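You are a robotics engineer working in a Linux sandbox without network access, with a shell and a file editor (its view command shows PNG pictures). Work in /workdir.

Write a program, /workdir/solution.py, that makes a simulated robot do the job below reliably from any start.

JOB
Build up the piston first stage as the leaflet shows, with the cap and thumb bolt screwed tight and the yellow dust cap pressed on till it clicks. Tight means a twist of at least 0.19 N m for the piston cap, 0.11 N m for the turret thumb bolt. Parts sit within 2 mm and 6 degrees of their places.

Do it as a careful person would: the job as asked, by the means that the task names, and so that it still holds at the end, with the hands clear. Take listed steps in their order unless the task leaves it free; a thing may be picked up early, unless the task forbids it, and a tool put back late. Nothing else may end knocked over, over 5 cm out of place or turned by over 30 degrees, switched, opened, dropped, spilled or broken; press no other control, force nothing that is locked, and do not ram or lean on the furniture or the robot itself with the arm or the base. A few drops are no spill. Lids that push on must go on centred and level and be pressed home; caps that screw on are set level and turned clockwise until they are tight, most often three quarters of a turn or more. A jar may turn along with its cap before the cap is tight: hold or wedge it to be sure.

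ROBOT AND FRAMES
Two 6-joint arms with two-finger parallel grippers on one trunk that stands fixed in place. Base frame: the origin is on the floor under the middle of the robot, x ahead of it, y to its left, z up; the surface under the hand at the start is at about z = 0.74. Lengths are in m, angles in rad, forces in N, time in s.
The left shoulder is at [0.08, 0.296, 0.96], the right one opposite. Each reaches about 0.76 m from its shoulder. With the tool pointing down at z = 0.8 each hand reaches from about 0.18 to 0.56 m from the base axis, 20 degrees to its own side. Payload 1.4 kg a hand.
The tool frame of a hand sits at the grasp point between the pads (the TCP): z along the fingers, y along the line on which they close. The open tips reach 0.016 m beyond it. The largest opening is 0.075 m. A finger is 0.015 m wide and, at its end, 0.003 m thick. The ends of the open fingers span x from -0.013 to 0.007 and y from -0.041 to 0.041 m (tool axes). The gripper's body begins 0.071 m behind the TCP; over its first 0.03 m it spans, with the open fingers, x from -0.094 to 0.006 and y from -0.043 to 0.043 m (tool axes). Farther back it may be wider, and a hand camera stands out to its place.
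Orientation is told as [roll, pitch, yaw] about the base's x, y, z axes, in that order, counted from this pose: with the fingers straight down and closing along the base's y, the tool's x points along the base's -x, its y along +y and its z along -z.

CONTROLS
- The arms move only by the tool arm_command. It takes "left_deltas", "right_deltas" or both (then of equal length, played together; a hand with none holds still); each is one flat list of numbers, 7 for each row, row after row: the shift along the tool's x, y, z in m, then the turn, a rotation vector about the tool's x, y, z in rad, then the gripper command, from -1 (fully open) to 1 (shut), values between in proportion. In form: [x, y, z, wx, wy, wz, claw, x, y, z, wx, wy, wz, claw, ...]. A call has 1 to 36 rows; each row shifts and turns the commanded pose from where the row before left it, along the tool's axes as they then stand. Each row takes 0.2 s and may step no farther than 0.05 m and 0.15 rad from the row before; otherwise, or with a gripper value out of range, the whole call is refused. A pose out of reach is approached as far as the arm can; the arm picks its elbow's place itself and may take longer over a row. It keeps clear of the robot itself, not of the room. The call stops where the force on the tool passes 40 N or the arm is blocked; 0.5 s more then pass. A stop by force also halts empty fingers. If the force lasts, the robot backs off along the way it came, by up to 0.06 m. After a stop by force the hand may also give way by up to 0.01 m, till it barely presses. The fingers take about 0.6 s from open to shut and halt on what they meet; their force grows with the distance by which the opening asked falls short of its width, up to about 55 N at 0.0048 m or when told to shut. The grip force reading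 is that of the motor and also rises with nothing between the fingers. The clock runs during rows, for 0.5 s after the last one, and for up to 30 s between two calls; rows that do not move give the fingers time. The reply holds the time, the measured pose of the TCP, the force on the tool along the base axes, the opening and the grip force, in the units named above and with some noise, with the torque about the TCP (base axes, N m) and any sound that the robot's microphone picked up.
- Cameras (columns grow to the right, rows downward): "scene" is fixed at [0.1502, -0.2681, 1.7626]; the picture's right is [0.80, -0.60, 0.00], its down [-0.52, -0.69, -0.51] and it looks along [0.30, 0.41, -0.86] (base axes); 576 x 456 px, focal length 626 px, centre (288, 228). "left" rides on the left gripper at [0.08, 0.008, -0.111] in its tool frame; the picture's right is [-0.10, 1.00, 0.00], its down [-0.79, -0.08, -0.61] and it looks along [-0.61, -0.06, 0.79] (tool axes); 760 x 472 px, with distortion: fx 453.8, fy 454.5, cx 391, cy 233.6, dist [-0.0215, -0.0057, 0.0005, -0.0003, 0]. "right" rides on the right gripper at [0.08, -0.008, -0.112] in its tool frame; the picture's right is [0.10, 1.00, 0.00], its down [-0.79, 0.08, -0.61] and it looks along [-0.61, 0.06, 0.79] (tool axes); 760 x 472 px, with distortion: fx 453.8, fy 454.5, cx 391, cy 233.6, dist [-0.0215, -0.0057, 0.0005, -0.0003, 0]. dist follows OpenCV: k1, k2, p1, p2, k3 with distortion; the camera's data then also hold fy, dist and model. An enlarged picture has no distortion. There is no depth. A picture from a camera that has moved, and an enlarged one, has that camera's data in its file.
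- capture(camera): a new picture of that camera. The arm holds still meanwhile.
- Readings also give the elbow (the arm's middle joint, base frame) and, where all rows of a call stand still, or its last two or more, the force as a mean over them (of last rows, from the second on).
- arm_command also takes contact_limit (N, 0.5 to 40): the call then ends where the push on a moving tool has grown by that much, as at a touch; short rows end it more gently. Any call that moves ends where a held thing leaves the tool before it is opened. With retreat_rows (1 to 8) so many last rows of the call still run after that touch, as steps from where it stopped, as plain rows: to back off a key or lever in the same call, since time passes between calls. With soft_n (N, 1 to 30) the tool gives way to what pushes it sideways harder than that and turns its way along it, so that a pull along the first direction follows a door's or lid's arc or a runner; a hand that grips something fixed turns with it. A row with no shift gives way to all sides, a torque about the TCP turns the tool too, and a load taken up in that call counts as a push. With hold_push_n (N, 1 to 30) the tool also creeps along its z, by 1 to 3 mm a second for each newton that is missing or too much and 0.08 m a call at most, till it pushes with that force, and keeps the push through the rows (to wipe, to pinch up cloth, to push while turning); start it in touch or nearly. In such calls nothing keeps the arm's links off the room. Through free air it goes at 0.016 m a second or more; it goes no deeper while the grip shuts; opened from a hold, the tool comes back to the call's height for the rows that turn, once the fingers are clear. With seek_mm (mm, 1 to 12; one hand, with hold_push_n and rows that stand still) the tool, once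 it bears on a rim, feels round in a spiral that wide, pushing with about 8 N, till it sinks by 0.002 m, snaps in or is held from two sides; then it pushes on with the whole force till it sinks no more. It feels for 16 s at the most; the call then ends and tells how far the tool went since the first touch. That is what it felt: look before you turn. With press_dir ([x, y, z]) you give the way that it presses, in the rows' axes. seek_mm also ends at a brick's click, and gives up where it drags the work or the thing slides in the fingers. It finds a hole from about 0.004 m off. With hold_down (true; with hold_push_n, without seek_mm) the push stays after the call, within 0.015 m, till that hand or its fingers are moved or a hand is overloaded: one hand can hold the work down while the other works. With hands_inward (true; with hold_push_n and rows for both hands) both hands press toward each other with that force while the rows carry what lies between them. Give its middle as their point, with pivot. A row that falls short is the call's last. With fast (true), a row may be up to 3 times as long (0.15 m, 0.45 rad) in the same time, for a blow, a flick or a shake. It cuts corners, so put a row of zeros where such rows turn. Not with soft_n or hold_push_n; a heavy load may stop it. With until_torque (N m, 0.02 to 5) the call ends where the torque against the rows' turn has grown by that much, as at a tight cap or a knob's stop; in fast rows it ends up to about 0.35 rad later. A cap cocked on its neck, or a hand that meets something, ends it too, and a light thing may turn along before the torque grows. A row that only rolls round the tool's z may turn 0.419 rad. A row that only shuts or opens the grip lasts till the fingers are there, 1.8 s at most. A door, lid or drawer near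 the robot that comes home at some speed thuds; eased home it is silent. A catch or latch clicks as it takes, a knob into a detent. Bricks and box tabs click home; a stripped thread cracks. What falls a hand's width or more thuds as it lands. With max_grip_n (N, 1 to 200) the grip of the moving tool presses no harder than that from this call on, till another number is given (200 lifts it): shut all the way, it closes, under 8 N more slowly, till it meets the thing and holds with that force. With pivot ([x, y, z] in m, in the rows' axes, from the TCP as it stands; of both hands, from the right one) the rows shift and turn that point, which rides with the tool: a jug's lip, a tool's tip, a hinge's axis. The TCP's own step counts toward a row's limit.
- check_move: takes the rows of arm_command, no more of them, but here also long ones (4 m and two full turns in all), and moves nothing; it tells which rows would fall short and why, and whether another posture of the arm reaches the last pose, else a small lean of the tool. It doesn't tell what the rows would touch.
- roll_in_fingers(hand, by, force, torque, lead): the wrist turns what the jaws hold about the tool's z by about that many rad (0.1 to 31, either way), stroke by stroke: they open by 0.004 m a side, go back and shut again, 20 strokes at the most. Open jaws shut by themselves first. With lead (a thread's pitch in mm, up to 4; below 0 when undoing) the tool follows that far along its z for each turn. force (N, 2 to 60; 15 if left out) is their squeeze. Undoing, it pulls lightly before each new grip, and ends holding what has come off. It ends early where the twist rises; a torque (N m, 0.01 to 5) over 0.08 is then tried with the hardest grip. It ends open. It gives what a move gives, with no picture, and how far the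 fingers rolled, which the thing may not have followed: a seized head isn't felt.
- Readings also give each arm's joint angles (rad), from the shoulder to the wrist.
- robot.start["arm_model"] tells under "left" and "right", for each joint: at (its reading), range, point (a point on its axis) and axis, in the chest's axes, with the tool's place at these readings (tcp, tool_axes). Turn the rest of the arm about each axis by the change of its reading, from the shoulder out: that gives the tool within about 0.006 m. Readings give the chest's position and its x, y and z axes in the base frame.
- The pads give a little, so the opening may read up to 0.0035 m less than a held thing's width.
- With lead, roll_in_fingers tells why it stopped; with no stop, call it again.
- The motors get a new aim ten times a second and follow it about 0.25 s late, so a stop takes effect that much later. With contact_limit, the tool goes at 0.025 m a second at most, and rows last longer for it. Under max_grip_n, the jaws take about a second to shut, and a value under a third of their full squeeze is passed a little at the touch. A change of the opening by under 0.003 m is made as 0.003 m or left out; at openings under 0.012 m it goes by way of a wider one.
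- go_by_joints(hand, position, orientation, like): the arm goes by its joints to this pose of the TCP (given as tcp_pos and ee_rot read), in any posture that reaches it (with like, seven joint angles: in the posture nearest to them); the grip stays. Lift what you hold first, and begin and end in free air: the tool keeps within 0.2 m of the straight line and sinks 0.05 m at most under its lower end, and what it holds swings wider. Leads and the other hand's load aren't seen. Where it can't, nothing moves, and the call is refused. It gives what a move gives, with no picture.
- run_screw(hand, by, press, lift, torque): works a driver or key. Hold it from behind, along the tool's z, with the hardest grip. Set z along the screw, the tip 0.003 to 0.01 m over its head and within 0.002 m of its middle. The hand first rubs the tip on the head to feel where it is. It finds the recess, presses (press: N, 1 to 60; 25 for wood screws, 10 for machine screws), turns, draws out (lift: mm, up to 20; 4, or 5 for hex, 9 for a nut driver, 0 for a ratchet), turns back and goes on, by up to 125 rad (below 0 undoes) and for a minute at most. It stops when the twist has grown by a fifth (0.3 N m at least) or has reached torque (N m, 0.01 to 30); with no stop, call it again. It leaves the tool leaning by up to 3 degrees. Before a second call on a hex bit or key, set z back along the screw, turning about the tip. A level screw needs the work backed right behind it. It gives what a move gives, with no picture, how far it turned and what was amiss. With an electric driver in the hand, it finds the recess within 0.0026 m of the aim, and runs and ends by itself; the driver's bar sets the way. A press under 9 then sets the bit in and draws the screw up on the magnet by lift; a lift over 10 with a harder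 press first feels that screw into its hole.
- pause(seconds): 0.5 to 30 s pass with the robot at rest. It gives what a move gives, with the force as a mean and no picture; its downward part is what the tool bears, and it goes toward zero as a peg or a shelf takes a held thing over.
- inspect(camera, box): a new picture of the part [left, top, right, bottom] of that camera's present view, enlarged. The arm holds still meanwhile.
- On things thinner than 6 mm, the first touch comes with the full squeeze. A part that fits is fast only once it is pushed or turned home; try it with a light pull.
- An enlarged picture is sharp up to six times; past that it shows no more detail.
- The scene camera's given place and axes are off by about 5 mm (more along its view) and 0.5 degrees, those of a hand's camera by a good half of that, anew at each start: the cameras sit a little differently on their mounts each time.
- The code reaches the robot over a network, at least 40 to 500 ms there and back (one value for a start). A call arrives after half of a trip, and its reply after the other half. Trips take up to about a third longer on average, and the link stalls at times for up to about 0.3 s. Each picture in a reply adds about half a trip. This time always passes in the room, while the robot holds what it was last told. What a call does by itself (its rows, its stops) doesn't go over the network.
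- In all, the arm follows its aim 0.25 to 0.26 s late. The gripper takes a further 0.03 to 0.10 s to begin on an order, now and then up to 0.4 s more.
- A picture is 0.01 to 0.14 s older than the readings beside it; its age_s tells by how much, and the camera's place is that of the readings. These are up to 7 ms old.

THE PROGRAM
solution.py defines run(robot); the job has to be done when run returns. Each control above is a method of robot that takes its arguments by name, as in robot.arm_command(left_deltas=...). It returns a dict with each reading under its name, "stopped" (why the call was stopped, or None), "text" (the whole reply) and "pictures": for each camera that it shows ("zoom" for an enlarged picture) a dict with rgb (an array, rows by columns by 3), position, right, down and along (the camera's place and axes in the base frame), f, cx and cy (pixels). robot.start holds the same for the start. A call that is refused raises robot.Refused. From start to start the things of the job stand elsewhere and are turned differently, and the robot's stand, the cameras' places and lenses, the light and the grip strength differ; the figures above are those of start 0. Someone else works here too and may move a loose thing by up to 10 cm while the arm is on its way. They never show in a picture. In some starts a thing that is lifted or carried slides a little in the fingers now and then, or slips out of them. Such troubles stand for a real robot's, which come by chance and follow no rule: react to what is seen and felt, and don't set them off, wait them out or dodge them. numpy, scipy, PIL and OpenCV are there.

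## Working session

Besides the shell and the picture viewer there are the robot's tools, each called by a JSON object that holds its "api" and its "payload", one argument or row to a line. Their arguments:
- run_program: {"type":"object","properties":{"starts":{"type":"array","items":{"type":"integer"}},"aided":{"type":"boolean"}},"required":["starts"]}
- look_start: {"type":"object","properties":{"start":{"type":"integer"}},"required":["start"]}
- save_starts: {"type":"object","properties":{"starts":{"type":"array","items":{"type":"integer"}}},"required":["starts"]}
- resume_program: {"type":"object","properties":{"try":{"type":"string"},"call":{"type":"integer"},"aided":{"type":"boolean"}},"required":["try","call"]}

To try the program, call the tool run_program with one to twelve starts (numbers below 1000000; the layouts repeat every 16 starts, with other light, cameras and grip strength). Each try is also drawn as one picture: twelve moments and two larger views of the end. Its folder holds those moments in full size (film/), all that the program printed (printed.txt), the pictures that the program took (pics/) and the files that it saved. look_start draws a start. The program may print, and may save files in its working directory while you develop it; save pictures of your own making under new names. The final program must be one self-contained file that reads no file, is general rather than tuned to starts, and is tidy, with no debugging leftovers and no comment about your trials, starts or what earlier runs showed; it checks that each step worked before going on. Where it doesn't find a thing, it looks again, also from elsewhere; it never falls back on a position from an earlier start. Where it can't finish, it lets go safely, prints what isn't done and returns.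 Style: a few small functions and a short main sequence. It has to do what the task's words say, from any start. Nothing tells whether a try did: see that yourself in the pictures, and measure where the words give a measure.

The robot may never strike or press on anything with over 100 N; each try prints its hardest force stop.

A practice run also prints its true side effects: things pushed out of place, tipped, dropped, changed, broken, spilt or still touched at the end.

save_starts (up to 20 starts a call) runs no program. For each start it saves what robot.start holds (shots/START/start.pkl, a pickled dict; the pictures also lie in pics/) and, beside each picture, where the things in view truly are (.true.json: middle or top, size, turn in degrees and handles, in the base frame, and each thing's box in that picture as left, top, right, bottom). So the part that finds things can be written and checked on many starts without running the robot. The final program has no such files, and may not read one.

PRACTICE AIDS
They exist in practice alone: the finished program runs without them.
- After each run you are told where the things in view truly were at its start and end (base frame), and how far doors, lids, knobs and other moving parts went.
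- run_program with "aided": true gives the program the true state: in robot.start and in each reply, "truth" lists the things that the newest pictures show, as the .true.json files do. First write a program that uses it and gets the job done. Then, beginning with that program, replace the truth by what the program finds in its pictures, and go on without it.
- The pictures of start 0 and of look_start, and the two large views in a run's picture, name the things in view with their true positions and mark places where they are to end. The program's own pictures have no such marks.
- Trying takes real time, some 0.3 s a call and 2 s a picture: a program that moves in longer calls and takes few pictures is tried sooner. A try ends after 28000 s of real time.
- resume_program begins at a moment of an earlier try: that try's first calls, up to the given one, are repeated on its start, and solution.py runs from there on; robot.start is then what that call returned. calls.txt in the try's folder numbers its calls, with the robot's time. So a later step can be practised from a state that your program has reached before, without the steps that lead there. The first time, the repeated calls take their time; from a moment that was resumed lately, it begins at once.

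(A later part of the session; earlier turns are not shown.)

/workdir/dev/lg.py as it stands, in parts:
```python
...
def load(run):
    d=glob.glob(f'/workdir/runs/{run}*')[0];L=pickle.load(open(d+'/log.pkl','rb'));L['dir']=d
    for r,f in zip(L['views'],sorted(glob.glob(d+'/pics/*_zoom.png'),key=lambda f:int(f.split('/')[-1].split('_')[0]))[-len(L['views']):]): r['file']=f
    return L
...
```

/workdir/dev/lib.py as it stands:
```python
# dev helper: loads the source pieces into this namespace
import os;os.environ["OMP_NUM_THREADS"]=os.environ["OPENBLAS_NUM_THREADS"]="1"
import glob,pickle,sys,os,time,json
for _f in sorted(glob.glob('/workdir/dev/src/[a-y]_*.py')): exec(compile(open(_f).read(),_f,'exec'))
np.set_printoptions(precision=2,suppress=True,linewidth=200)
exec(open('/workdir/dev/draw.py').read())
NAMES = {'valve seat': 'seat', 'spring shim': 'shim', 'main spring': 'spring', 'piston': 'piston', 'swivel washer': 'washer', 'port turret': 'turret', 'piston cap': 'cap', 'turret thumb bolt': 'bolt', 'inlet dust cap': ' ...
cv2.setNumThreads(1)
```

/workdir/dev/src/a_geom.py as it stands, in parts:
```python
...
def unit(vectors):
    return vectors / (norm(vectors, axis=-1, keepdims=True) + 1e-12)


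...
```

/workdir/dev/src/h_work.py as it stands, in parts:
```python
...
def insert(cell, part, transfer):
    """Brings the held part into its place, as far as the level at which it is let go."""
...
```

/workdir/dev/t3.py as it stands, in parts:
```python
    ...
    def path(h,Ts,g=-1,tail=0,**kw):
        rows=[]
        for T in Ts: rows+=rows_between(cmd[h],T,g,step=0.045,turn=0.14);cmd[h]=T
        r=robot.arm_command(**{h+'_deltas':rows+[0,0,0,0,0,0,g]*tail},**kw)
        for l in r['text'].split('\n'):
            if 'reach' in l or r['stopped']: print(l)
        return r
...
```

```bash
cd /workdir; cat dev/src/h_work.py dev/e5.py dev/harness.py; cat dev/build.sh
```

```text
# ---------------------------------------------------------------- taking and placing

def onto(pose, target):
    """The least motion that lays a pose's origin and axis on the target's."""
    return shift((target - pose)[:3, 3]) @ turn(swing(pose[:3, 2], target[:3, 2]), pose[:3, 3])


def recheck(cell, arm, part, reach):
    """Looks whether a loose part lies about as it is thought to, and corrects its pose."""
    thing = cell.loose[part]
    middle, axis = apply(thing.pose, part.middle), thing.pose[:3, 2]
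    view = cell.look(arm, middle, max(1.3 * part.solid.size + 2.5 * reach, 0.06))
    poses = [thing.pose] + (guesses(part, view, middle) if reach > 0.01 else [])
    score, pose = recognise(view, part, poses, cell.things(but=thing), reach)
    if score < 0.1:
        del cell.loose[part]
        raise Trouble(f'the {part.name} is not where it was')
    if part.two_ended and pose[:3, 2] @ axis < 0:
        pose = pose @ part.flip
    move([thing], onto(thing.pose, pose))
    if pose[:3, 2] @ axis < np.cos(15 * DEG):
        raise Trouble(f'the {part.name} lies at another angle')


def pick(cell, part, transfer):
    arm, thing = transfer.arm, cell.loose[part]
    thing.pose = transfer.source
    hold = best_hold(cell, arm, part, transfer.grasp, thing.pose, 0.04 * Z)
    closing = (thing.pose @ hold)[:3, 1]
    up = unit(Z - closing * closing[2])
    arm.grip(part.gap)
    travel(cell, arm, shift(0.04 * up) @ thing.pose @ hold)
    recheck(cell, arm, part, 0.016)
    arm.settle(shift(0.014 * up) @ thing.pose @ hold, -up, 0.002)
    recheck(cell, arm, part, 0.005)
    if norm(np.cross((thing.pose @ hold - arm.pose())[:3, 3], up)) > 0.0015:
        arm.settle(shift(0.014 * up) @ thing.pose @ hold, -up, 0.001)
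    arm.creep((thing.pose @ hold - arm.pose())[:3, 3] @ up * up, 0.002)
    arm.grip(0, part.squeeze)
    arm.load = Thing(part.solid, inv(hold))
    del cell.loose[part]
    arm.slide(shift(0.04 * Z) @ arm.pose())
    if not -0.004 < arm.gap - part.widths[transfer.grasp] < 0.003:
        raise Trouble(f'the {part.name} is not in the fingers')


def let_go(arm, part):
    """Opens the fingers and draws them up clear of the part."""
    arm.grip(part.gap)
    arm.load = None
    arm.slide(shift(0.035 * Z) @ arm.pose())


def set_down(cell, part, transfer):
    arm = transfer.arm
    goal = transfer.target @ best_hold(cell, arm, part, transfer.grasp, transfer.target, 0.04 * Z)
    travel(cell, arm, shift(0.03 * Z) @ goal)
    arm.settle(shift(0.01 * Z) @ goal, -Z, 0.003)
    arm.creep((goal[2, 3] - arm.pose()[2, 3] - 0.003) * Z)
    cell.loose[part] = Thing(part.solid, arm.pose() @ arm.load.pose)
    let_go(arm, part)


def two_views(cell, arm, held):
    """Two views of the stack from different sides, the first from the hand that holds a thing if it sees the stack."""
    point, observer, views = held.pose[:3, 3] - 0.015 * held.pose[:3, 2], cell.other(arm), []
    for attempt in range(4):
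        if attempt > 1:
            travel(cell, observer, vantage(cell, observer, point, 0.3, -np.copysign(0.8, observer.q[5]), 0.3))
        view = cell.look(observer if attempt else arm, point, 0.14)
        if register(view, cell.stack, [held], 0.006, 0.012) > 0.3:
            views.append(view)
            if not attempt:
                held.pose = view.pose @ inv(arm.camera()) @ held.pose
        if len(views) == 2:
            return views
    raise Trouble('the cameras do not see the body')


def watch(cell, arm, part, reach=0.007):
    """The true pose of the part in this arm's hand."""
    held = Thing(part.solid, arm.pose() @ arm.load.pose)
    views = two_views(cell, arm, held)
    hand = held.pose @ inv(arm.load.pose)
    move([held], search(views, [held], cell.stack, part.axis[:3, [2, 0, 1]].T * [[0.007], [reach], [reach]])[0])
    for width in (10, 4):
        motion, score = fit(views, [held], cell.stack, [0.004] * 3 + [0.1] * 3, width)
        move([held], motion)
    if score < 0.25:
        raise Trouble(f'the {part.name} is not seen in the fingers')
    arm.load.pose = inv(hand) @ held.pose
    return held.pose


def line_up(cell, arm, part, pose, level, within):
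    """Brings the held part onto the axis of its place, at that level. Gives its pose there."""
    for _ in range(5):
        arm.settle(onto(pose, part.at(level)) @ arm.pose(), -part.axis[:3, 2], within)
        pose = watch(cell, arm, part)
        off = inv(part.at(level)) @ pose
        if norm(off[:2, 3]) < within and abs(off[2, 3]) < 0.002 and norm(off[:2, 2]) < 0.02:
            break
    return pose


def insert(cell, part, transfer):
    """Brings the held part into its place, as far as the level at which it is let go."""
    arm, out = transfer.arm, part.axis[:3, 2]
    hold = best_hold(cell, arm, part, transfer.grasp, part.at(part.free), out * (part.entry + 0.02 - part.free))
    travel(cell, arm, part.at(part.entry + 0.016) @ hold)
    travel(cell, cell.other(arm), vantage(cell, cell.other(arm), part.at(part.entry)[:3, 3], 0.3, 0, 0.3))
    pose = watch(cell, arm, part)
    for _ in range(4):
        pose = line_up(cell, arm, part, pose, part.entry + 0.003, 0.0005)
        for level in (max(part.entry - 0.005, part.free - 0.001), part.free - 0.001):
            arm.creep((part.at(level) - pose)[:3, 3] @ out * out)
            pose = watch(cell, arm, part, 0.002)
            if (pose - part.at(level))[:3, 3] @ out > 0.003:
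                break
        else:
            return pose
    raise Trouble(f'the {part.name} does not go in')


START = int(os.getcwd().split('start')[-1])
def sounds(r): return [l for l in r['text'].split('\n') if not l.startswith(('left', 'right', 'chest', 'time_s', 'truth'))]
def report(arm, tag):
    r = SPY.last; note(tag, 'F', np.array(r[arm.name + '_wrist_force']), 'T', np.array(r[arm.name + '_wrist_torque']), 'gap', arm.gap * 1000, 'ff', r[arm.name + '_finger_force'], 'lag', np.round((arm.aim - arm.q) * 1000).astype(int), r['stopped'], sounds(r))
def longest_stroke(cell, part, pose):
    options = []
    for arm in cell.arms:
        poses, costs = holds(cell, arm, part, pose, 0.04 * Z)
        for count in range(3, 12):
            spins = (np.arange(24)[:, None] - np.arange(count)) % 24
            total = costs[spins].mean(1) + 6 / count
            first, grasp = np.unravel_index(total.argmin(), total.shape)
            options.append((total.min(), arm, poses[first, grasp], (count - 1) * 15 * DEG, grasp))
    return min(options, key=lambda option: option[0])
def seen(cell, arm, part, thing):
    view = cell.look(arm, apply(thing.pose, part.middle) - 0.01 * part.axis[:3, 2], 0.15)
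    s0 = register(view, cell.stack, [thing], 0.008, 0.015)
    move([thing], search([view], [thing], cell.stack, [0.008 * part.axis[:3, 2], 0.002 * view.pose[:3, 0]])[0])
    m, sc = fit([view], [thing], cell.stack, [*(np.abs(part.axis[:3, :3]) @ [0.0003, 0.0003, 0.004]), .01, .01, .01], 5); move([thing], m)
    note('seen', *_off(part, thing.pose), 'sc', s0, sc, 'hand err', (view.pose @ inv(arm.mount) - arm.pose())[:3, 3] * 1000); tell(part.name); tell('body')
    return view
def try_screw(cell, part, pose, force, torques):
    thing = Thing(part.solid, part.at(pose[2, 3]))
    for a in cell.arms: park(cell, a)
    cost, arm, start, angle, grasp = longest_stroke(cell, part, part.at(part.home))
    note('stroke', arm.name, 'cost', cost, 'angle', angle / DEG, 'lean', -180 + 7.5 * (grasp % 48), 'grip', grasp // 48)
    arm.grip(part.gap); travel(cell, arm, shift(0.04 * Z) @ start)
    view = seen(cell, arm, part, thing); arm.learn(view.pose, pose[:3, 3])
    arm.slide(shift((thing.pose[2, 3] - part.home) * Z) @ start); still = 0; torques = list(torques)
    for k in range(22):
        here = shift((thing.pose[2, 3] - part.home) * Z) @ start
        path = arm.joints(np.array([shift(-min(a, .3) * .007 * Z) @ turn(-a * Z) @ here for a in np.arange(0, angle + .01, 7 * DEG)]))
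        arm.follow([path[0]]); arm.grip(0, force); report(arm, 'gripped'); yaw0 = arm.pose(); stop = False
        try: arm.follow(path[1:], **({'until_torque': torques[0]} if torques[0] else {}))
        except Stopped: stop = True
        report(arm, 'turned %.0f (T %s)' % (rotvec(arm.pose() @ inv(yaw0))[2] / DEG, torques[0])); done = int(np.clip(-rotvec(arm.pose() @ inv(yaw0))[2] / DEG / 7, 1, len(path)))
        arm.grip(part.gap); report(arm, 'opened')
        if stop:
            q = arm.q; arm.jump(arm.q); note('jump moved', np.round((arm.q - q) * 1000))
        arm.follow(arm.joints(np.array([turn(-a * Z) @ here for a in np.arange(done)[::-1] * 7 * DEG])))
        z = thing.pose[2, 3]; y = [t['yaw'] for n, t in SPY.truth.items() if NAMES.get(n) == part.name][0]
        seen(cell, arm, part, thing)
        y2 = [t['yaw'] for n, t in SPY.truth.items() if NAMES.get(n) == part.name][0]
        if stop or (k and abs((y2 - y + 180) % 360 - 180) < 25):
            checkpoint(cell, '%s_%d' % (part.name, k)); torques.pop(0)
            if not torques: break
    arm.slide(shift(0.04 * Z) @ arm.pose())
    return thing.pose
def try_push(cell, part, arm, pose):
    thing = Thing(part.solid, pose); goal, aim = arm.pose(), arm.aim; lead = arm.load_up(X, apply(arm.load.pose, part.middle)); note('lead', lead * 1000)
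    arm.grip(0, 30)
    for F in (4, 8, 12, 16, 20, 25, 30, 35):
        try: arm.play(np.linspace(arm.aim, aim + F * lead, 4)[1:])
        except Stopped: report(arm, 'stopped'); break
        report(arm, 'push %d went %s turn %s' % (F, (arm.pose() - goal)[:3, 3] * 1000, rotvec(arm.pose() @ inv(goal)) / DEG)); r = SPY.last
        seen(cell, cell.other(arm), part, thing)
        if any('click' in s for s in sounds(r)): break
    arm.play(np.linspace(arm.aim, arm.q, 6)[1:]); report(arm, 'eased'); return thing.pose
def tiles(robot):
    for name, side in (('left', 1), ('right', -1)):
        a = Arm(robot, name, side); a.jump(parking(a))
    robot.capture(camera='scene'); lens = robot.start['pictures']['scene']; cam = inv(camera_pose(lens)); B = true_B()
    P = apply(cam, B + np.mgrid[-.23:.141:.01, -.33:.411:.01, 0:1].reshape(3, -1).T); uv = [lens['cx'], lens['cy']] + lens['f'] * P[:, :2] / P[:, 2:]
    for i, j in sorted(set(map(tuple, (uv // [96, 76]).astype(int)))):
        if 0 <= i < 6 and 0 <= j < 6: robot.inspect(camera='scene', box=[int(96 * i), int(76 * j), int(96 * i + 96), int(76 * j + 76)])
    robot.inspect(camera='scene', box=[144, 114, 432, 342])
def experiment(robot):
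    tiles(robot)
    todo = {1: ['dust'], 6: ['dust', 'cap'], 3: ['spring'], 2: ['piston'], 14: ['dust'], 4: ['cap', 'washer', 'turret', 'bolt'], 5: ['cap', 'washer', 'turret', 'bolt'], 0: ['cap', 'washer', 'turret', 'bolt'], 8: ['cap', 'washer', 'turret', 'bolt']}.get(START % 16, [])
    if not todo: return
    cell = set_up(robot)
    note('origin err', (inv(cell.arms[0].base)[:3, 3] - true_B()) * 1000)
    cell.look(cell.scene, (0, 0, 0), 1)
    for p in PARTS: cell.loose[p] = Thing(p.solid, true_pose(p.name))
    checkpoint(cell, 'setup')
    for name in todo:
        part = PART[name]
        for _ in range(6):
            tell(part.name)
            if part not in cell.loose:
                for a in cell.arms: park(cell, a)
                cell.look(cell.scene, (0, 0, 0), 1); cell.loose[part] = Thing(part.solid, true_pose(name))
            tr = plan(cell, part)
            try: pick(cell, part, tr)
            except Trouble as e: note('trouble', e); tr.arm.grip(OPEN); tr.arm.load = None; continue
            if tr.target is None: break
            set_down(cell, part, tr); park(cell, tr.arm); cell.look(cell.scene, (0, 0, 0), 1); note('believed', apply(cell.loose[part].pose, part.middle) * 1000, cell.loose[part].pose[:3, 2])
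        checkpoint(cell, 'held_' + part.name)
        pose = insert(cell, part, tr)
        tell(part.name); checkpoint(cell, 'in_' + part.name)
        if name == 'dust': pose = try_push(cell, part, tr.arm, pose)
        let_go(tr.arm, part)
        thing = Thing(part.solid, pose); seen(cell, cell.other(tr.arm), part, thing); seen(cell, tr.arm, part, thing); pose = thing.pose
        checkpoint(cell, 'free_' + part.name)
        if name in ('cap', 'bolt'):
            force, torques = {5: (30, [.08, .12, .2, .3, .3]), 4: (9, [0, 0, 0]), 6: (55, [.3, .5, .8, 1.2, 2, 0])}.get(START % 16, (20, [.2, .25, .25]))
            if name == 'bolt': torques = [.6 * t for t in torques]
            if name == 'bolt' and START % 16 == 8: force, torques = 55, [.15, .3, .5, .8, 0]
            pose = try_screw(cell, part, pose, force, torques)
        cell.stack.append(Thing(part.solid, part.at((inv(part.axis) @ pose)[2, 3] if name in ('cap', 'washer', 'turret', 'bolt') else part.home)))
        if name == 'cap':
            for p in PARTS[5:8]:
                d = pose[2, 3] - part.home; p.entry += d; p.free += d; p.home += d
        for a in cell.arms: park(cell, a); a.jump(parking(a))
        checkpoint(cell, part.name)


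# ================================================================ dev harness
import pickle, time, traceback, os
cv2.setNumThreads(1)
np.set_printoptions(precision=2, suppress=True, linewidth=200)
LOG = dict(calls=[], views=[], notes=[])
class Spy:
    def __init__(self, robot):
        self.robot, self.start, self.Refused, self.n, self.last = robot, robot.start, robot.Refused, 0, robot.start
        self.t = 0; self.truth = {t['name']: t for t in robot.start.get('truth', [])}
        LOG['truth0'] = dict(self.truth); LOG['lens'] = {k: {a: b for a, b in p.items() if a != 'rgb'} for k, p in robot.start['pictures'].items()}
    def __getattr__(self, name):
        def call(**kw):
            t = time.time(); r = getattr(self.robot, name)(**kw); self.n += 1; self.last = r; self.t = r.get('time_s', self.t)
            for x in r.get('truth', []) or []: self.truth[x['name']] = x
            LOG['calls'].append(dict(n=self.n, name=name, kw=kw, real=time.time() - t, reply={k: v for k, v in r.items() if k != 'pictures'}))
            return r
        return call
SPY = None
def note(*a):
    s = '[%d %.0fs] ' % (SPY.n, SPY.t) + ' '.join(('%.2f' % x if isinstance(x, float) else str(x)) for x in a)
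    LOG['notes'].append(s); open('log.txt', 'a').write(s + '\n')
_look = Cell.look
def _spy_look(self, eye, point, span):
    v = _look(self, eye, point, span)
    v.rec = dict(n=SPY.n, eye=eye.name, pose0=v.pose.copy(), hands=[(h.solid.gap, h.pose) for h in v.hands], q=getattr(eye, 'q', None), aim=getattr(eye, 'aim', None),
                 point=np.array(point), span=span, pic={k: x for k, x in SPY.last['pictures']['zoom'].items() if k != 'rgb'}, fits=[], mount=eye.mount, base=self.arms[0].base)
    LOG['views'].append(v.rec); return v
Cell.look = _spy_look
def _name(solid):
    for k, s in SHAPES.items():
        if s is solid: return k
    if solid is PLATE.solid: return 'plate'
    return ('hand', solid.gap) if isinstance(solid, Gripper) else '?'
_fit = fit
def fit(views, things, others, *a):
    m, sc = _fit(views, things, others, *a)
    for v in views:
        if hasattr(v, 'rec'):
            v.rec['fits'].append(dict(cam=v.pose.copy(), things=[(_name(t.solid), m @ t.pose) for t in things], others=[(_name(t.solid), t.pose) for t in others], score=sc))
    return m, sc
_real_run = globals().get('run')
def run(robot):
    global SPY
    SPY = Spy(robot); t = time.time()
    try:
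        (globals().get('experiment') or _real_run)(SPY)
    except Exception:
        note(traceback.format_exc()); print('EXC', traceback.format_exc()[-150:])
    finally:
        note('real', time.time() - t, 'cpu', time.process_time())
        pickle.dump(LOG, open('log.pkl', 'wb'))

NAMES = {'valve seat': 'seat', 'spring shim': 'shim', 'main spring': 'spring', 'piston': 'piston', 'swivel washer': 'washer', 'port turret': 'turret', 'piston cap': 'cap', 'turret thumb bolt': 'bolt', 'inlet dust cap': 'dust', 'first stage body': 'body'}
PART = {p.name: p for p in PARTS}
def true_B():
    B = np.array(SPY.truth['first stage job board']['centre']) + [.025, 0, 0]; B[2] = .751; return B
def true_pose(name):
    t = [v for k, v in SPY.truth.items() if NAMES.get(k) == name][0]
    return frame(rot(t['yaw'] * DEG * Z) @ rot(t.get('tilt', 0) * DEG * Y), np.array(t['centre']) - true_B()) @ shift(-PART[name].middle)
def tell(name):
    for k, t in SPY.truth.items():
        if NAMES.get(k) == name: note('TRUE', name, (np.array(t['centre']) - true_B()) * 1000, 'tilt', t.get('tilt'), 'yaw', t['yaw'], 'z', np.array(t.get('foot_top_z', 0)) * 1000 - 751)
def checkpoint(cell, tag):
    st = dict(n=SPY.n, truth=SPY.truth, trunk=[t.pose for t in cell.trunk], stack=[(_name(t.solid), t.pose) for t in cell.stack], loose={p.name: t.pose for p, t in cell.loose.items()},
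              lens={e.name: e.lens for e in (cell.scene, *cell.arms)}, scene=cell.scene.mount,
              arms=[{k: (v if k != 'load' or v is None else (_name(v.solid), v.pose)) for k, v in a.__dict__.items() if k not in ('robot', 'lens')} for a in cell.arms])
    pickle.dump(st, open(f'ck_{tag}.pkl', 'wb')); note('CHECKPOINT', tag)
def restore(robot, path):
    st = pickle.load(open(path, 'rb')); robot.truth.update(st['truth']); robot.n = st['n']
    robot.start = dict(robot.start); robot.start['pictures'] = st['lens']
    rd = Arm.read; Arm.read = lambda s, r: setattr(s, 'q', MIDDLE); cell = Cell(robot); Arm.read = rd
    for t, p in zip(cell.trunk, st['trunk']): t.pose = p
    cell.stack = list(BODY) + [Thing(SHAPES[n], p) for n, p in st['stack'][3:]]; cell.loose = {PART[n]: Thing(SHAPES[n], p) for n, p in st['loose'].items()}
    cell.scene.mount = st['scene']
    for a, d in zip(cell.arms, st['arms']):
        a.__dict__.update(d)
        if a.load: a.load = Thing(SHAPES[a.load[0]], a.load[1])
    return cell
def traced(name, fmt):
    f = globals()[name]
    def g(*a, **k):
        r = f(*a, **k); note(name, *fmt(r, *a)); return r
    globals()[name] = g
def _off(part, pose):
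    o = inv(part.axis) @ pose; return 'xyz', o[:3, 3] * 1000, 'tilt', o[:2, 2] / DEG
def _scores(k): return np.array([v['fits'][-1]['score'] for v in LOG['views'][-k:] if v['fits']])
traced('watch', lambda r, cell, arm, part, *a: (*_off(part, r), 'load', arm.load.pose[:3, 3] * 1000, 'sc', np.array([v['fits'][1]['score'] for v in LOG['views'][-2:]] + [LOG['views'][-1]['fits'][-1]['score']]), ''.join(v['eye'][0] for v in LOG['views'][-2:])))
traced('recognise', lambda r, view, part, *a: (part.name, r[0], apply(r[1], part.middle) * 1000, r[1][:3, 2]))
_recognise = recognise
def recognise(view, part, poses, others, reach):
    r = _recognise(view, part, poses, others, reach)
    if hasattr(view, 'rec'): view.rec['fits'] = [f for f in view.rec['fits'] if f.get('final') or f['things'][0][0] not in PART] + [dict(cam=view.pose.copy(), things=[(part.name, r[1])], others=[(_name(t.solid), t.pose) for t in others], score=r[0], final=True)]
    return r
traced('plan', lambda r, cell, part: (part.name, r.arm.name, 'lean', -180 + 7.5 * (r.grasp % 48), 'grip', r.grasp // 48, 'cost', r.cost, None if r.target is None else (r.target[:3, 3] * 1000, r.target[:3, 2])))
traced('pick', lambda r, cell, part, tr: ('gap', tr.arm.gap * 1000, 'of', part.widths[tr.grasp] * 1000))
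_settle, _creep = Arm.settle, Arm.creep
def _s(self, goal, way, within):
    n = SPY.n; _settle(self, goal, way, within); note('  settle', SPY.n - n, (self.pose() - goal)[:3, 3] * 1000, 'sag', np.round(self.sag * 1000).astype(int))
def _c(self, motion, *a):
    p = self.pose(); r = _creep(self, motion, *a); note('  creep', motion * 1000, 'went', (self.pose() - p)[:3, 3] * 1000); return r
Arm.settle, Arm.creep = _s, _c
#!/bin/bash
# build.sh [experiment.py]: sources + harness (+ experiment); build.sh final: sources only
cd /workdir
if [ "$1" = final ]; then cat dev/src/[a-y]_*.py > solution.py; else cat dev/src/[a-y]_*.py dev/harness.py $1 > solution.py; fi
python3 -m py_compile solution.py && wc -l solution.py; rm -rf __pycache__
```

```bash
cd /workdir; grep -h -E "push|stopped|eased|TRUE dust|TRUE body|seen" runs/016_start17/log.txt | cut -c1-330; echo; grep -l -i "other arm\|other hand\|refus" runs/*/log.txt runs/*/printed.txt runs/*/calls.txt 2>/dev/null | head; cat shots/0/pics/*scene.true.json | python3 -c "
import json,sys
d=json.load(sys.stdin)
for t in (d if isinstance(d,list) else d.get('things',d)): print(t)"
```

```text
[50 58s] TRUE dust [-125.  -15.   10.] tilt 0 yaw -47.00 z [ 0. 20.]
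[73 109s] TRUE dust [ -51. -209.   15.] tilt 90 yaw 179.00 z [-6. 35.]
[123 191s] TRUE dust [-54.   0.  50.] tilt 90 yaw 91.00 z [30. 71.]
[125 196s] push 4 went [ 5.05  0.66 -0.38] turn [ 0.11 -1.03 -0.27] F [-5.8 -0.7  0.2] T [ 0.02  0.02 -0.03] gap 27.70 ff 26.90 lag [-12   3 -20 -67 -42   6] None []
[126 196s] seen xyz [-0.59  0.93 39.96] tilt [ 0.77 -1.42] sc 0.48 0.57 hand err [ 0.24  0.4  -0.59]
[126 196s] TRUE dust [-50.   0.  50.] tilt 91 yaw 92.00 z [30. 71.]
[126 196s] TRUE body [ 0.  0. 43.] tilt 0 yaw -90.00 z [ 0. 86.]
[127 197s] push 8 went [ 6.06  1.87 -0.4 ] turn [ 0.35 -1.2  -0.31] F [-9.4 -1.7  0. ] T [ 0.04  0.08 -0.06] gap 27.70 ff 27.20 lag [ -23   -5  -34 -146  -85    7] None []
[128 197s] seen xyz [-0.48  1.29 39.8 ] tilt [ 0.64 -1.52] sc 0.49 0.56 hand err [ 0.61  0.35 -0.81]
[128 197s] TRUE dust [-50.   0.  50.] tilt 91 yaw 92.00 z [30. 71.]
[128 197s] TRUE body [ 0.  0. 43.] tilt 0 yaw -90.00 z [ 0. 86.]
[129 199s] push 12 went [ 7.37  2.36 -0.17] turn [ 0.53 -1.54 -0.55] F [-11.9   0.   -0.3] T [ 0.03  0.17 -0.08] gap 27.70 ff 26.60 lag [ -33  -10  -52 -224 -124   11] None []
[130 199s] seen xyz [-0.61  0.91 39.67] tilt [ 0.55 -1.55] sc 0.50 0.55 hand err [ 0.62  0.69 -0.76]
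[130 199s] TRUE dust [-50.   0.  50.] tilt 91 yaw 92.00 z [30. 71.]
[130 199s] TRUE body [ 0.  0. 43.] tilt 0 yaw -90.00 z [ 0. 86.]
[131 201s] push 16 went [ 8.58  2.94 -0.41] turn [ 0.64 -1.71 -0.6 ] F [-16.5   0.8   0.4] T [ 0.06  0.17 -0.05] gap 27.70 ff 26.70 lag [ -43  -18  -66 -305 -165   11] None []
[132 201s] seen xyz [-0.46  1.13 39.69] tilt [ 0.47 -1.61] sc 0.50 0.48 hand err [ 0.17  0.54 -0.6 ]
[132 201s] TRUE dust [-50.   0.  51.] tilt 91 yaw 92.00 z [30. 71.]
[132 201s] TRUE body [ 0.  0. 43.] tilt 0 yaw -90.00 z [ 0. 86.]
[133 204s] stopped F [-1.  -0.4 -0.4] T [0.02 0.08 0.03] gap 27.70 ff 26.60 lag [0 0 0 0 0 0] stopped in row 3 (right hand): the arm was blocked; the commanded pose is now the measured one ['stops so far: 1', 'stopped in row 3 (right hand): the arm was blocked; the commanded pose is now the measured one']
[134 206s] eased F [-0.4 -1.6  0. ] T [0.05 0.08 0.  ] gap 27.70 ff 27.10 lag [-1  0 -1 39 23 -1] None ['stops so far: 1']
[137 208s] seen xyz [-0.57  0.76 39.97] tilt [ 0.45 -0.97] sc 0.52 0.62 hand err [ 0.6   0.49 -0.81]
[137 208s] TRUE dust [-50.   0.  50.] tilt 90 yaw 90.00 z [30. 70.]
[137 208s] TRUE body [ 0.  0. 43.] tilt 0 yaw -90.00 z [ 0. 86.]
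[138 208s] seen xyz [-0.56  0.2  40.34] tilt [ 0.55 -0.73] sc 0.54 0.69 hand err [-0.52 -0.34 -0.07]
[138 208s] TRUE dust [-50.   0.  50.] tilt 90 yaw 90.00 z [30. 70.]
[138 208s] TRUE body [ 0.  0. 43.] tilt 0 yaw -90.00 z [ 0. 86.]

runs/005_start3/printed.txt
{'name': 'valve seat', 'centre': [0.357, 0.113, 0.748], 'size': [0.012, 0.012, 0.016], 'yaw': 148.0, 'tilt': 0, 'foot_top_z': [0.74, 0.756], 'box': [253, 301, 260, 311]}
{'name': 'spring shim', 'centre': [0.435, 0.26, 0.761], 'size': [0.029, 0.029, 0.003], 'yaw': -90.0, 'tilt': 0, 'foot_top_z': [0.76, 0.763], 'box': [237, 215, 253, 229]}
{'name': 'main spring', 'centre': [0.624, 0.32, 0.765], 'size': [0.028, 0.028, 0.028], 'yaw': 59.0, 'tilt': 0, 'foot_top_z': [0.751, 0.779], 'box': [299, 142, 313, 161]}
{'name': 'piston', 'centre': [0.446, 0.173, 0.773], 'size': [0.033, 0.033, 0.045], 'yaw': 70.0, 'tilt': 0, 'foot_top_z': [0.751, 0.796], 'box': [267, 235, 286, 257]}
{'name': 'swivel washer', 'centre': [0.43, -0.055, 0.761], 'size': [0.034, 0.034, 0.003], 'yaw': -90.0, 'tilt': 0, 'foot_top_z': [0.76, 0.763], 'box': [340, 344, 360, 364]}
{'name': 'port turret', 'centre': [0.39, 0.049, 0.762], 'size': [0.038, 0.038, 0.022], 'yaw': -77.0, 'tilt': 0, 'foot_top_z': [0.751, 0.773], 'box': [282, 307, 305, 333]}
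{'name': 'piston cap', 'centre': [0.45, 0.341, 0.772], 'size': [0.043, 0.043, 0.082], 'yaw': 9.0, 'tilt': 90, 'foot_top_z': [0.751, 0.794], 'box': [205, 170, 245, 207]}
{'name': 'turret thumb bolt', 'centre': [0.633, 0.242, 0.763], 'size': [0.026, 0.026, 0.025], 'yaw': -47.0, 'tilt': 0, 'foot_top_z': [0.751, 0.776], 'box': [328, 167, 341, 181]}
{'name': 'inlet dust cap', 'centre': [0.61, -0.133, 0.761], 'size': [0.029, 0.029, 0.02], 'yaw': 71.0, 'tilt': 0, 'foot_top_z': [0.751, 0.771], 'box': [452, 319, 471, 339]}
{'name': 'first stage body', 'centre': [0.53, 0.07, 0.794], 'size': [0.13, 0.1, 0.086], 'yaw': -90.0, 'tilt': 0, 'foot_top_z': [0.751, 0.837], 'box': [305, 226, 394, 311]}
{'name': 'first stage job board', 'centre': [0.505, 0.07, 0.755], 'size': [0.56, 0.28, 0.031], 'yaw': -90.0, 'tilt': 0, 'foot_top_z': [0.74, 0.771], 'box': [189, 142, 507, 456]}
{'name': 'red hose', 'centre': [0.652, -0.473, 0.744], 'corners': [[0.585, -0.454, 0.743], [0.587, -0.491, 0.743], [0.733, -0.505, 0.747], [0.733, -0.441, 0.747]], 'top_z': 0.747}
{'name': 'blue hose', 'centre': [0.652, -0.355, 0.744], 'corners': [[0.597, -0.327, 0.743], [0.592, -0.378, 0.743], [0.733, -0.387, 0.747], [0.733, -0.323, 0.747]], 'top_z': 0.747, 'box': [537, 391, 576, 456]}
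```

View /workdir/start0/pics/000_scene.png

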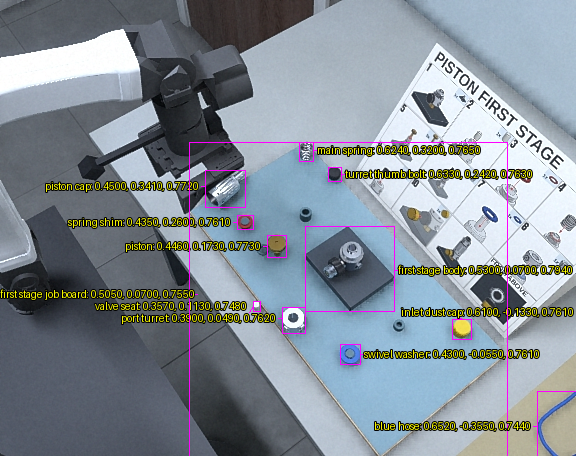

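```bash
cd /workdir; grep -h -E "push|stopped|eased|TRUE dust|TRUE body|seen" runs/016_start22/log.txt | cut -c1-260 | head -40; echo; grep -h -i -B1 -A1 "Refused" runs/*/log.txt | grep -i "refused" | cut -c1-400 | sort | uniq -c; python3 - <<'E'
import pickle,glob,collections
c=collections.Counter()
for f in sorted(glob.glob('runs/01*/log.pkl')):
    L=pickle.load(open(f,'rb'))
    for x in L['calls']:
        for l in x['reply'].get('text','').split('\n'):
            if l.startswith('heard'): c[f.split('/')[1],l]+=1; 
print(c)
E
```

```text
[49 49s] TRUE dust [-129.  -26.   10.] tilt 0 yaw 34.00 z [ 0. 20.]
[92 115s] TRUE dust [-53.   0.  51.] tilt 89 yaw -92.00 z [33. 68.]
[94 118s] push 4 went [ 4.08 -0.49  1.3 ] turn [-0.15 -0.49 -0.11] F [-3.6 -0.6  0.5] T [-0.03  0.    0.  ] gap 27.50 ff 30.60 lag [-12   5 -18 -53 -27  -2] None []
[95 118s] seen xyz [-0.11  0.03 40.59] tilt [1.92 3.03] sc 0.57 0.41 hand err [1.13 0.72 0.16]
[95 118s] TRUE dust [-50.   0.  51.] tilt 89 yaw -92.00 z [33. 69.]
[95 118s] TRUE body [-0.  0. 43.] tilt 0 yaw -90.00 z [ 0. 86.]
[96 120s] push 8 went [ 5.46 -1.24  1.87] turn [-0.18 -0.65 -0.22] F [-8.5 -0.1 -0.8] T [ 0.06 -0.06 -0.01] gap 27.50 ff 30.10 lag [ -22   -1  -30 -105  -59   -6] None []
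[97 120s] seen xyz [-0.16  0.02 40.43] tilt [1.94 3.01] sc 0.58 0.38 hand err [1.   0.91 0.25]
[97 120s] TRUE dust [-50.   0.  51.] tilt 89 yaw -92.00 z [33. 69.]
[97 120s] TRUE body [-0.  0. 43.] tilt 0 yaw -90.00 z [ 0. 86.]
[98 122s] push 12 went [ 6.26 -1.81  2.36] turn [-0.17 -0.9  -0.51] F [-9.  -0.3 -0.8] T [-0.08  0.06  0.1 ] gap 27.50 ff 30.90 lag [ -34   -6  -43 -158  -86   -5] None []
[99 122s] seen xyz [-0.08 -0.03 40.39] tilt [1.93 3.01] sc 0.59 0.35 hand err [0.88 0.85 0.22]
[99 122s] TRUE dust [-50.   0.  51.] tilt 89 yaw -92.00 z [33. 69.]
[99 122s] TRUE body [-0.  0. 43.] tilt 0 yaw -90.00 z [ 0. 86.]
[100 124s] push 16 went [ 7.34 -2.78  2.85] turn [-0.25 -1.07 -0.78] F [-15.2  -2.3  -0.3] T [0.01 0.07 0.08] gap 27.50 ff 30.60 lag [ -45  -12  -55 -213 -114   -5] None []
[101 124s] seen xyz [-0.14 -0.04 40.24] tilt [1.93 3.  ] sc 0.58 0.31 hand err [0.72 0.81 0.35]
[101 124s] TRUE dust [-50.   0.  51.] tilt 89 yaw -92.00 z [33. 69.]
[101 124s] TRUE body [-0.  0. 43.] tilt 0 yaw -90.00 z [ 0. 86.]
[102 125s] push 20 went [ 8.72 -3.53  3.01] turn [-0.23 -1.31 -0.96] F [-18.8  -1.6  -1.1] T [-0.01  0.1   0.05] gap 27.50 ff 30.40 lag [ -56  -18  -69 -262 -144   -8] None []
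[103 125s] seen xyz [-0.2  -0.05 40.04] tilt [1.94 2.98] sc 0.56 0.29 hand err [0.37 0.54 0.06]
[103 125s] TRUE dust [-49.   0.  51.] tilt 89 yaw -92.00 z [33. 69.]
[103 125s] TRUE body [-0.  0. 43.] tilt 0 yaw -90.00 z [ 0. 86.]
[104 127s] stopped F [-1.2  1.7 -1.8] T [-0.03  0.08  0.03] gap 27.50 ff 30.10 lag [0 0 0 0 0 0] stopped in row 3 (right hand): the arm was blocked; the commanded pose is now the measured one ['stops so far: 1', 'stopped in row 3 (right hand): the arm was bloc
[105 129s] eased F [-0.7  1.1 -2.1] T [0.02 0.06 0.03] gap 27.50 ff 29.70 lag [ 0  0  0 -1  0  0] None ['stops so far: 1']
[108 131s] seen xyz [-0.34  0.02 39.77] tilt [1.42 2.98] sc 0.42 0.42 hand err [-13.25   1.05  -0.74]
[108 131s] TRUE dust [-35.   2.  50.] tilt 90 yaw -92.00 z [32. 69.]
[108 131s] TRUE body [15.  0. 43.] tilt 0 yaw -93.00 z [ 0. 86.]
[109 131s] seen xyz [-0.35  2.01 40.9 ] tilt [1.26 3.11] sc 0.32 0.44 hand err [-8.18  1.49 -2.99]
[109 131s] TRUE dust [-35.   2.  50.] tilt 90 yaw -92.00 z [32. 69.]
[109 131s] TRUE body [15.  0. 43.] tilt 0 yaw -93.00 z [ 0. 86.]

Counter({('015_start1', 'heard: thud, thud'): 1, ('016_start17', 'heard: thud, thud'): 1})
```

```bash
cd /workdir; ls runs; ls runs/016_start22; cat dev/lg.py | head -60; ls pics | head -30
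```

```text
002_start2
003_start2
004_start2
005_start10
005_start2
005_start3
006_start0
006_start18
006_start2
006_start5
007_start2
007_start5
008_start0
008_start1
008_start10
008_start2
008_start3
008_start4
008_start5
008_start6
009_start2
010_start0
010_start10
010_start14
010_start3
010_start4
011_start0
011_start5
012_start7
013_start0
014_start3
014_start7
015_start0
015_start1
015_start2
015_start3
015_start5
015_start6
015_start7
016_start16
016_start17
016_start18
016_start19
016_start20
016_start21
016_start22
016_start24
016_start25
016_start26
016_start28
016_start30
calls.txt
ck_dust.pkl
ck_free_dust.pkl
ck_held_cap.pkl
ck_held_dust.pkl
ck_in_dust.pkl
ck_setup.pkl
film
film.png
log.pkl
log.txt
pics
printed.txt
solution.py
import sys;sys.path.insert(0,'/workdir/dev')
from lib import *
def load(run):
    d=glob.glob(f'/workdir/runs/{run}*')[0];L=pickle.load(open(d+'/log.pkl','rb'));L['dir']=d
    for r,f in zip(L['views'],sorted(glob.glob(d+'/pics/*_zoom.png'),key=lambda f:int(f.split('/')[-1].split('_')[0]))[-len(L['views']):]): r['file']=f
    return L
def solid(n):
    if isinstance(n,tuple): return Gripper(n[1])
    return PLATE.solid if n=='plate' else SHAPES.get(n)
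def things(lst): return [Thing(solid(n),p) for n,p in lst if solid(n) is not None]
def view(L,r,pose=None):
    pic=dict(r['pic']);pic['rgb']=cv2.imread(r['file'])[...,::-1].copy()
    return View(pic,r['pose0'] if pose is None else pose,[Thing(Gripper(g),p) for g,p in r['hands']])
def shown(L,r,scale=1):
    """picture with the last fit of each group drawn"""
    v=view(L,r);im=(255*(v.rgb/255.)**.75).astype(np.uint8);last={}
    for f in r['fits']: last[str(f['things'][0][0])]=f
    txt='%d %s'%(r['n'],r['eye'])
    for k,f in last.items():
        v.pose=f['cam'];g=things(f['things']);hs=v.hands
        if 'hand' in k: v.hands=[]
        if not g: continue
        rows=v.outline(g,things(f['others']));v.hands=hs;txt+=' %s:%.2f'%(k[:7],f['score'])
        if len(rows)<2: continue
        uv,n=v.normals(rows[:,:3],rows[:,3:6]);_,ok=v.nearest_edges(uv,n,1.2)
        for (a,b),o in zip(uv,ok): cv2.circle(im,(int(a*16),int(b*16)),18,(0,255,0) if o>.25 else (255,0,255),-1,cv2.LINE_AA,4)
    return label(upright(v,im),txt)
def show(L,ns=None,cols=3,size=(608,378)):
    sheet([shown(L,r) for r in L['views'] if ns is None or r['n'] in ns],cols,size=size)
if __name__=='__main__':
    L=load(sys.argv[1]);a,b=int(sys.argv[2]),int(sys.argv[3]);cols=int(sys.argv[4]) if len(sys.argv)>4 else 3
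    show(L,range(a,b+1),cols,(1824//cols,1134//cols))
```

```bash
cd /workdir; python3 - <<'E'
import pickle
L=pickle.load(open('runs/016_start17/log.pkl','rb'))
for x in L['calls'][121:140]:
    r=x['reply']
    print(x['n'],x['name'],r.get('right_tcp_pos'),r.get('right_ee_rot'),r.get('right_wrist_force'),r.get('right_grip_width'),[ (t['centre'],t.get('tilt')) for t in r.get('truth',[]) or [] if 'dust' in t['name']], [l for l in r['text'].split('\n') if l.startswith('heard')])
print(L['calls'][132]['reply']['text'])
for x in L['calls']:
    if 'heard' in x['reply']['text']: print(x['n'])
E
grep -n -i -h "EXC\|Refused\|Trouble" runs/01[3-6]*/log.txt | cut -c1-300; tail -30 runs/016_start22/log.txt | cut -c1-200
```

```text
122 inspect None None None None [([0.326, -0.08, 0.802], 90)] []
123 inspect None None None None [([0.326, -0.08, 0.801], 90)] []
124 arm_command [0.3193, -0.09, 0.8133] [0.002, 0.007, 0.0] [-1.5, -0.1, 0.5] 0.0277 [([0.326, -0.08, 0.801], 90)] []
125 arm_command [0.324, -0.0892, 0.8129] [0.005, -0.009, -0.004] [-5.8, -0.7, 0.2] 0.0277 [([0.33, -0.08, 0.801], 91)] []
126 inspect None None None None [([0.33, -0.08, 0.801], 91)] []
127 arm_command [0.325, -0.088, 0.8128] [0.009, -0.012, -0.005] [-9.4, -1.7, 0.0] 0.0277 [([0.33, -0.08, 0.801], 91)] []
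128 inspect None None None None [([0.33, -0.08, 0.801], 91)] []
129 arm_command [0.3263, -0.0875, 0.8129] [0.012, -0.018, -0.009] [-11.9, 0.0, -0.3] 0.0277 [([0.33, -0.08, 0.801], 91)] []
130 inspect None None None None [([0.33, -0.08, 0.801], 91)] []
131 arm_command [0.3275, -0.0869, 0.8126] [0.014, -0.021, -0.01] [-16.5, 0.8, 0.4] 0.0277 [([0.33, -0.08, 0.802], 91)] []
132 inspect None None None None [([0.33, -0.08, 0.802], 91)] []
133 arm_command [0.3104, -0.0911, 0.8163] [0.007, 0.056, -0.007] [-1.0, -0.4, -0.4] 0.0277 [([0.317, -0.081, 0.803], 87)] []
134 arm_command [0.3196, -0.0892, 0.8138] [0.009, 0.012, -0.005] [-0.4, -1.6, 0.0] 0.0277 [([0.326, -0.08, 0.802], 89)] []
135 arm_command [0.3222, -0.0877, 0.8134] [0.016, 0.002, -0.007] [-0.2, 0.2, 0.7] 0.0456 [([0.328, -0.08, 0.801], 96)] []
136 arm_command [0.3357, -0.0783, 0.8482] [0.06, -0.066, -0.007] [0.0, 0.4, -0.7] 0.0456 [([0.33, -0.08, 0.801], 90)] []
137 inspect None None None None [([0.33, -0.08, 0.801], 90)] []
138 inspect None None None None [([0.33, -0.08, 0.801], 90)] []
139 arm_command [0.3361, -0.0781, 0.8486] [0.06, -0.068, -0.007] [0.1, 0.7, -1.4] 0.0456 [([0.33, -0.08, 0.801], 90)] []
140 go_by_joints [0.3362, -0.0781, 0.8487] [0.06, -0.068, -0.007] [-0.2, 0.4, -0.6] 0.0456 [([0.33, -0.08, 0.801], 90)] []
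time_s: 203.9
left_tcp_pos: [0.2724, 0.1098, 0.8613]
left_ee_rot: [0.098, -0.899, -1.412]
left_wrist_force: [-0.5, 0.0, 0.0]
left_wrist_torque: [0.0, 0.02, -0.01]
left_grip_width: 0.0749
left_finger_force: 0.0
left_joint angles: [0.471, -0.225, 0.0, 2.737, -0.086, 0.962, -0.66]
left_elbow: [0.026, 0.3181, 1.217]
right_tcp_pos: [0.3104, -0.0911, 0.8163]
right_ee_rot: [0.007, 0.056, -0.007]
right_wrist_force: [-1.0, -0.4, -0.4]
right_wrist_torque: [0.02, 0.08, 0.03]
right_grip_width: 0.0277
right_finger_force: 26.6
right_joint angles: [0.599, 0.541, 0.0, 1.822, 0.819, 1.534, 0.606]
right_elbow: [0.1892, -0.212, 1.1858]
right joints allow a turn about the tool's z of: [1.396, -2.793]
chest position: [0.0001, -0.0, 0.9602]
chest axes: [[1.0, 0.0001, 0.0], [-0.0001, 1.0, 0.0], [0.0, 0.0, 1.0]]
stops so far: 1
stopped in row 3 (right hand): the arm was blocked; the commanded pose is now the measured one
69
9:    raise Trouble(f'the {self.name} arm was stopped: {reply["stopped"] or "out of reach"}')
10:<run_path>.Trouble: the left arm was stopped: out of reach
26:    raise Trouble(f'the {eye.name} camera does not see the body')
27:<run_path>.Trouble: the left camera does not see the body
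32:    raise Trouble(f'the {part.name} is not where it was')
33:<run_path>.Trouble: the piston is not where it was
76:    raise Trouble(f'the {part.name} is not where it was')
77:<run_path>.Trouble: the spring is not where it was
20:    raise Trouble(f'the {part.name} is not where it was')
21:<run_path>.Trouble: the cap is not where it was
20:    raise Trouble(f'the {part.name} is not where it was')
21:<run_path>.Trouble: the cap is not where it was
90:    raise Trouble('the cameras do not see the body')
91:<run_path>.Trouble: the cameras do not see the body
6:[56 70s] trouble the piston is not where it was
10:[62 85s] trouble the piston is not where it was
14:[68 101s] trouble the piston is not where it was
18:[74 117s] trouble the piston lies at another angle
22:[78 127s] trouble the piston is not where it was
26:[84 142s] trouble the piston is not where it was
37:    raise Trouble(f'the {arm.name} hand has no room with the {part.name}')
38:<run_path>.Trouble: the left hand has no room with the piston
6:[46 54s] trouble the spring lies at another angle
21:    raise Trouble(f'no free way for the {arm.name} arm')
22:<run_path>.Trouble: no free way for the right arm
6:[48 61s] trouble the cap lies at another angle
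91:    raise Trouble('the cameras do not see the body')
92:<run_path>.Trouble: the cameras do not see the body
6:[54 58s] trouble the cap lies at another angle
86:    raise Trouble('the cameras do not see the body')
87:<run_path>.Trouble: the cameras do not see the body
13:    raise Trouble(f'no way to take hold of the {part.name}')
14:<run_path>.Trouble: no way to take hold of the dust
[125 167s] pick gap 42.20 of 42.80
[128 175s]   settle 2 [ 0.12  0.89 -2.38] sag [  3 -10 -15  -6   0   0]
[130 178s]   creep [ -0.    -0.   -10.62] went [-0.48  0.5  -9.65]
[134 185s] believed [-115.39  -48.58   19.32] [ 0.71 -0.71 -0.01]
[134 185s] TRUE cap [-116.  -53.   21.] tilt 90 yaw -135.00 z [-9. 51.]
[134 185s] plan cap right lean 60.00 grip 0 cost 0.50 None
[137 190s] recognise cap 0.49 [-121.05  -50.59   20.42] [ 0.71 -0.7   0.01]
[139 196s]   settle 2 [-1.01 -0.67 -0.63] sag [ 0  1 -9  3  0  1]
[140 196s] recognise cap 0.54 [-120.62  -52.08   19.23] [ 0.71 -0.7  -0.01]
[143 202s]   settle 3 [-0.01 -0.11  0.79] sag [  1   1 -10   7   0   0]
[144 203s]   creep [ -0.    -0.   -14.79] went [  0.02  -0.16 -14.62]
[146 206s] pick gap 41.10 of 42.80
[146 206s] CHECKPOINT held_cap
[154 225s] Traceback (most recent call last):
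  File "solution.py", line 1061, in run
    (globals().get('experiment') or _real_run)(SPY)
    ~~~~~~~~~~~~~~~~~~~~~~~~~~~~~~~~~~~~~~~~~~^^^^^
  File "solution.py", line 1205, in experiment
    pose = insert(cell, part, tr)
  File "solution.py", line 1001, in insert
    pose = watch(cell, arm, part)
  File "solution.py", line 1097, in g
    r = f(*a, **k); note(name, *fmt(r, *a)); return r
  File "solution.py", line 972, in watch
    views = two_views(cell, arm, held)
  File "solution.py", line 966, in two_views
    raise Trouble('the cameras do not see the body')
<run_path>.Trouble: the cameras do not see the body

[154 225s] real 806.27 cpu 23.60
```

```bash
cd /workdir; cat dev/lib.py; cat dev/v1.py; cat dev/ed.py; python3 - <<'E'
import sys;sys.path.insert(0,'/workdir/dev')
from lg import *
out=[]
for d in sorted(glob.glob('runs/01[2-6]_start*')):
    try: L=load(d.split('/')[1])
    except Exception as e: continue
    for r in L['views']:
        f=[f for f in r['fits'] if f['things'][0][0]=='body']
        if not f or f[-1]['score']<.45: continue
        c=f[-1]['cam'][:3,3]-[-.025,0,.05]
        out.append((abs(unit(c)[0]),np.round(c*1000),d,r['n'],r['span']))
for o in sorted(out,key=lambda o:o[0])[:25]: print(o)
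E
```

```text
# dev helper: loads the source pieces into this namespace
import os;os.environ["OMP_NUM_THREADS"]=os.environ["OPENBLAS_NUM_THREADS"]="1"
import glob,pickle,sys,os,time,json
for _f in sorted(glob.glob('/workdir/dev/src/[a-y]_*.py')): exec(compile(open(_f).read(),_f,'exec'))
np.set_printoptions(precision=2,suppress=True,linewidth=200)
exec(open('/workdir/dev/draw.py').read())
NAMES = {'valve seat': 'seat', 'spring shim': 'shim', 'main spring': 'spring', 'piston': 'piston', 'swivel washer': 'washer', 'port turret': 'turret', 'piston cap': 'cap', 'turret thumb bolt': 'bolt', 'inlet dust cap': 'dust', 'first stage body': 'body'}
cv2.setNumThreads(1)
from lg import *
ims=[]
for a in sys.argv[2:]:
    run,ns=a.split(':');L=load(run)
    for n in ns.split(','):
        ims+=[shown(L,r) for r in L['views'] if r['n']==int(n)]
cols=int(sys.argv[1]);sheet(ims,cols,size=(1824//cols,1134//cols))
def sub(f,a,b):
    f=f if '/' in f else '/workdir/dev/src/'+f
    s=open(f).read();assert s.count(a)==1,(f,a,s.count(a));open(f,'w').write(s.replace(a,b))
def between(f,a,b,new):
    f=f if '/' in f else '/workdir/dev/src/'+f
    s=open(f).read();i=s.index(a);j=s.index(b,i) if b else len(s);open(f,'w').write(s[:i]+new+s[j:])
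(np.float64(0.0020174855495385083), array([  -1., -175.,  204.]), 'runs/016_start18', 45, 0.16)
(np.float64(0.006672848604703289), array([   2., -174.,  202.]), 'runs/016_start20', 40, 0.16)
(np.float64(0.007713898289281035), array([  -2., -174.,  203.]), 'runs/015_start2', 19, 0.16)
(np.float64(0.012356715987923324), array([ -3., 173., 201.]), 'runs/012_start7', 7, 0.16)
(np.float64(0.015789362722753088), array([ -4., 172., 201.]), 'runs/015_start7', 7, 0.16)
(np.float64(0.017967802788145477), array([  -5., -177.,  202.]), 'runs/016_start22', 41, 0.16)
(np.float64(0.03167732745617323), array([  -8., -177.,  197.]), 'runs/015_start1', 19, 0.16)
(np.float64(0.03675642815922803), array([ -10., -176.,  195.]), 'runs/016_start30', 38, 0.16)
(np.float64(0.03923383772669064), array([ -10., -172.,  203.]), 'runs/016_start21', 37, 0.16)
(np.float64(0.04169013116309572), array([ -11., -174.,  202.]), 'runs/015_start6', 19, 0.16)
(np.float64(0.04353626047118669), array([ -12., -176.,  200.]), 'runs/016_start17', 42, 0.16)
(np.float64(0.04541901947171531), array([-12., 175., 197.]), 'runs/015_start5', 7, 0.16)
(np.float64(0.045961983720095995), array([-12., 175., 202.]), 'runs/016_start21', 25, 0.16)
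(np.float64(0.04890647880784771), array([ 13., 170., 207.]), 'runs/016_start18', 33, 0.16)
(np.float64(0.050722267124418095), array([ -13., -199.,  174.]), 'runs/015_start3', 19, 0.16)
(np.float64(0.052373561041974374), array([ 14., 172., 203.]), 'runs/016_start20', 28, 0.16)
(np.float64(0.05243838221124701), array([ -14., -172.,  204.]), 'runs/016_start24', 43, 0.16)
(np.float64(0.05556482108558099), array([ 15., 171., 206.]), 'runs/015_start2', 7, 0.16)
(np.float64(0.08026854418146488), array([-21., 200., 170.]), 'runs/015_start3', 7, 0.16)
(np.float64(0.08642305184864832), array([ -23., -171.,  196.]), 'runs/012_start7', 19, 0.16)
(np.float64(0.08990002403012973), array([-24., 171., 201.]), 'runs/015_start6', 7, 0.16)
(np.float64(0.09318196059892718), array([ -24., -168.,  197.]), 'runs/015_start7', 19, 0.16)
(np.float64(0.11043564041413696), array([ 30., 173., 205.]), 'runs/016_start24', 31, 0.16)
(np.float64(0.11065850204328778), array([  30., -178.,  202.]), 'runs/015_start5', 19, 0.16)
(np.float64(0.11224418278256679), array([-39., 299., 175.]), 'runs/016_start22', 95, 0.15)
```

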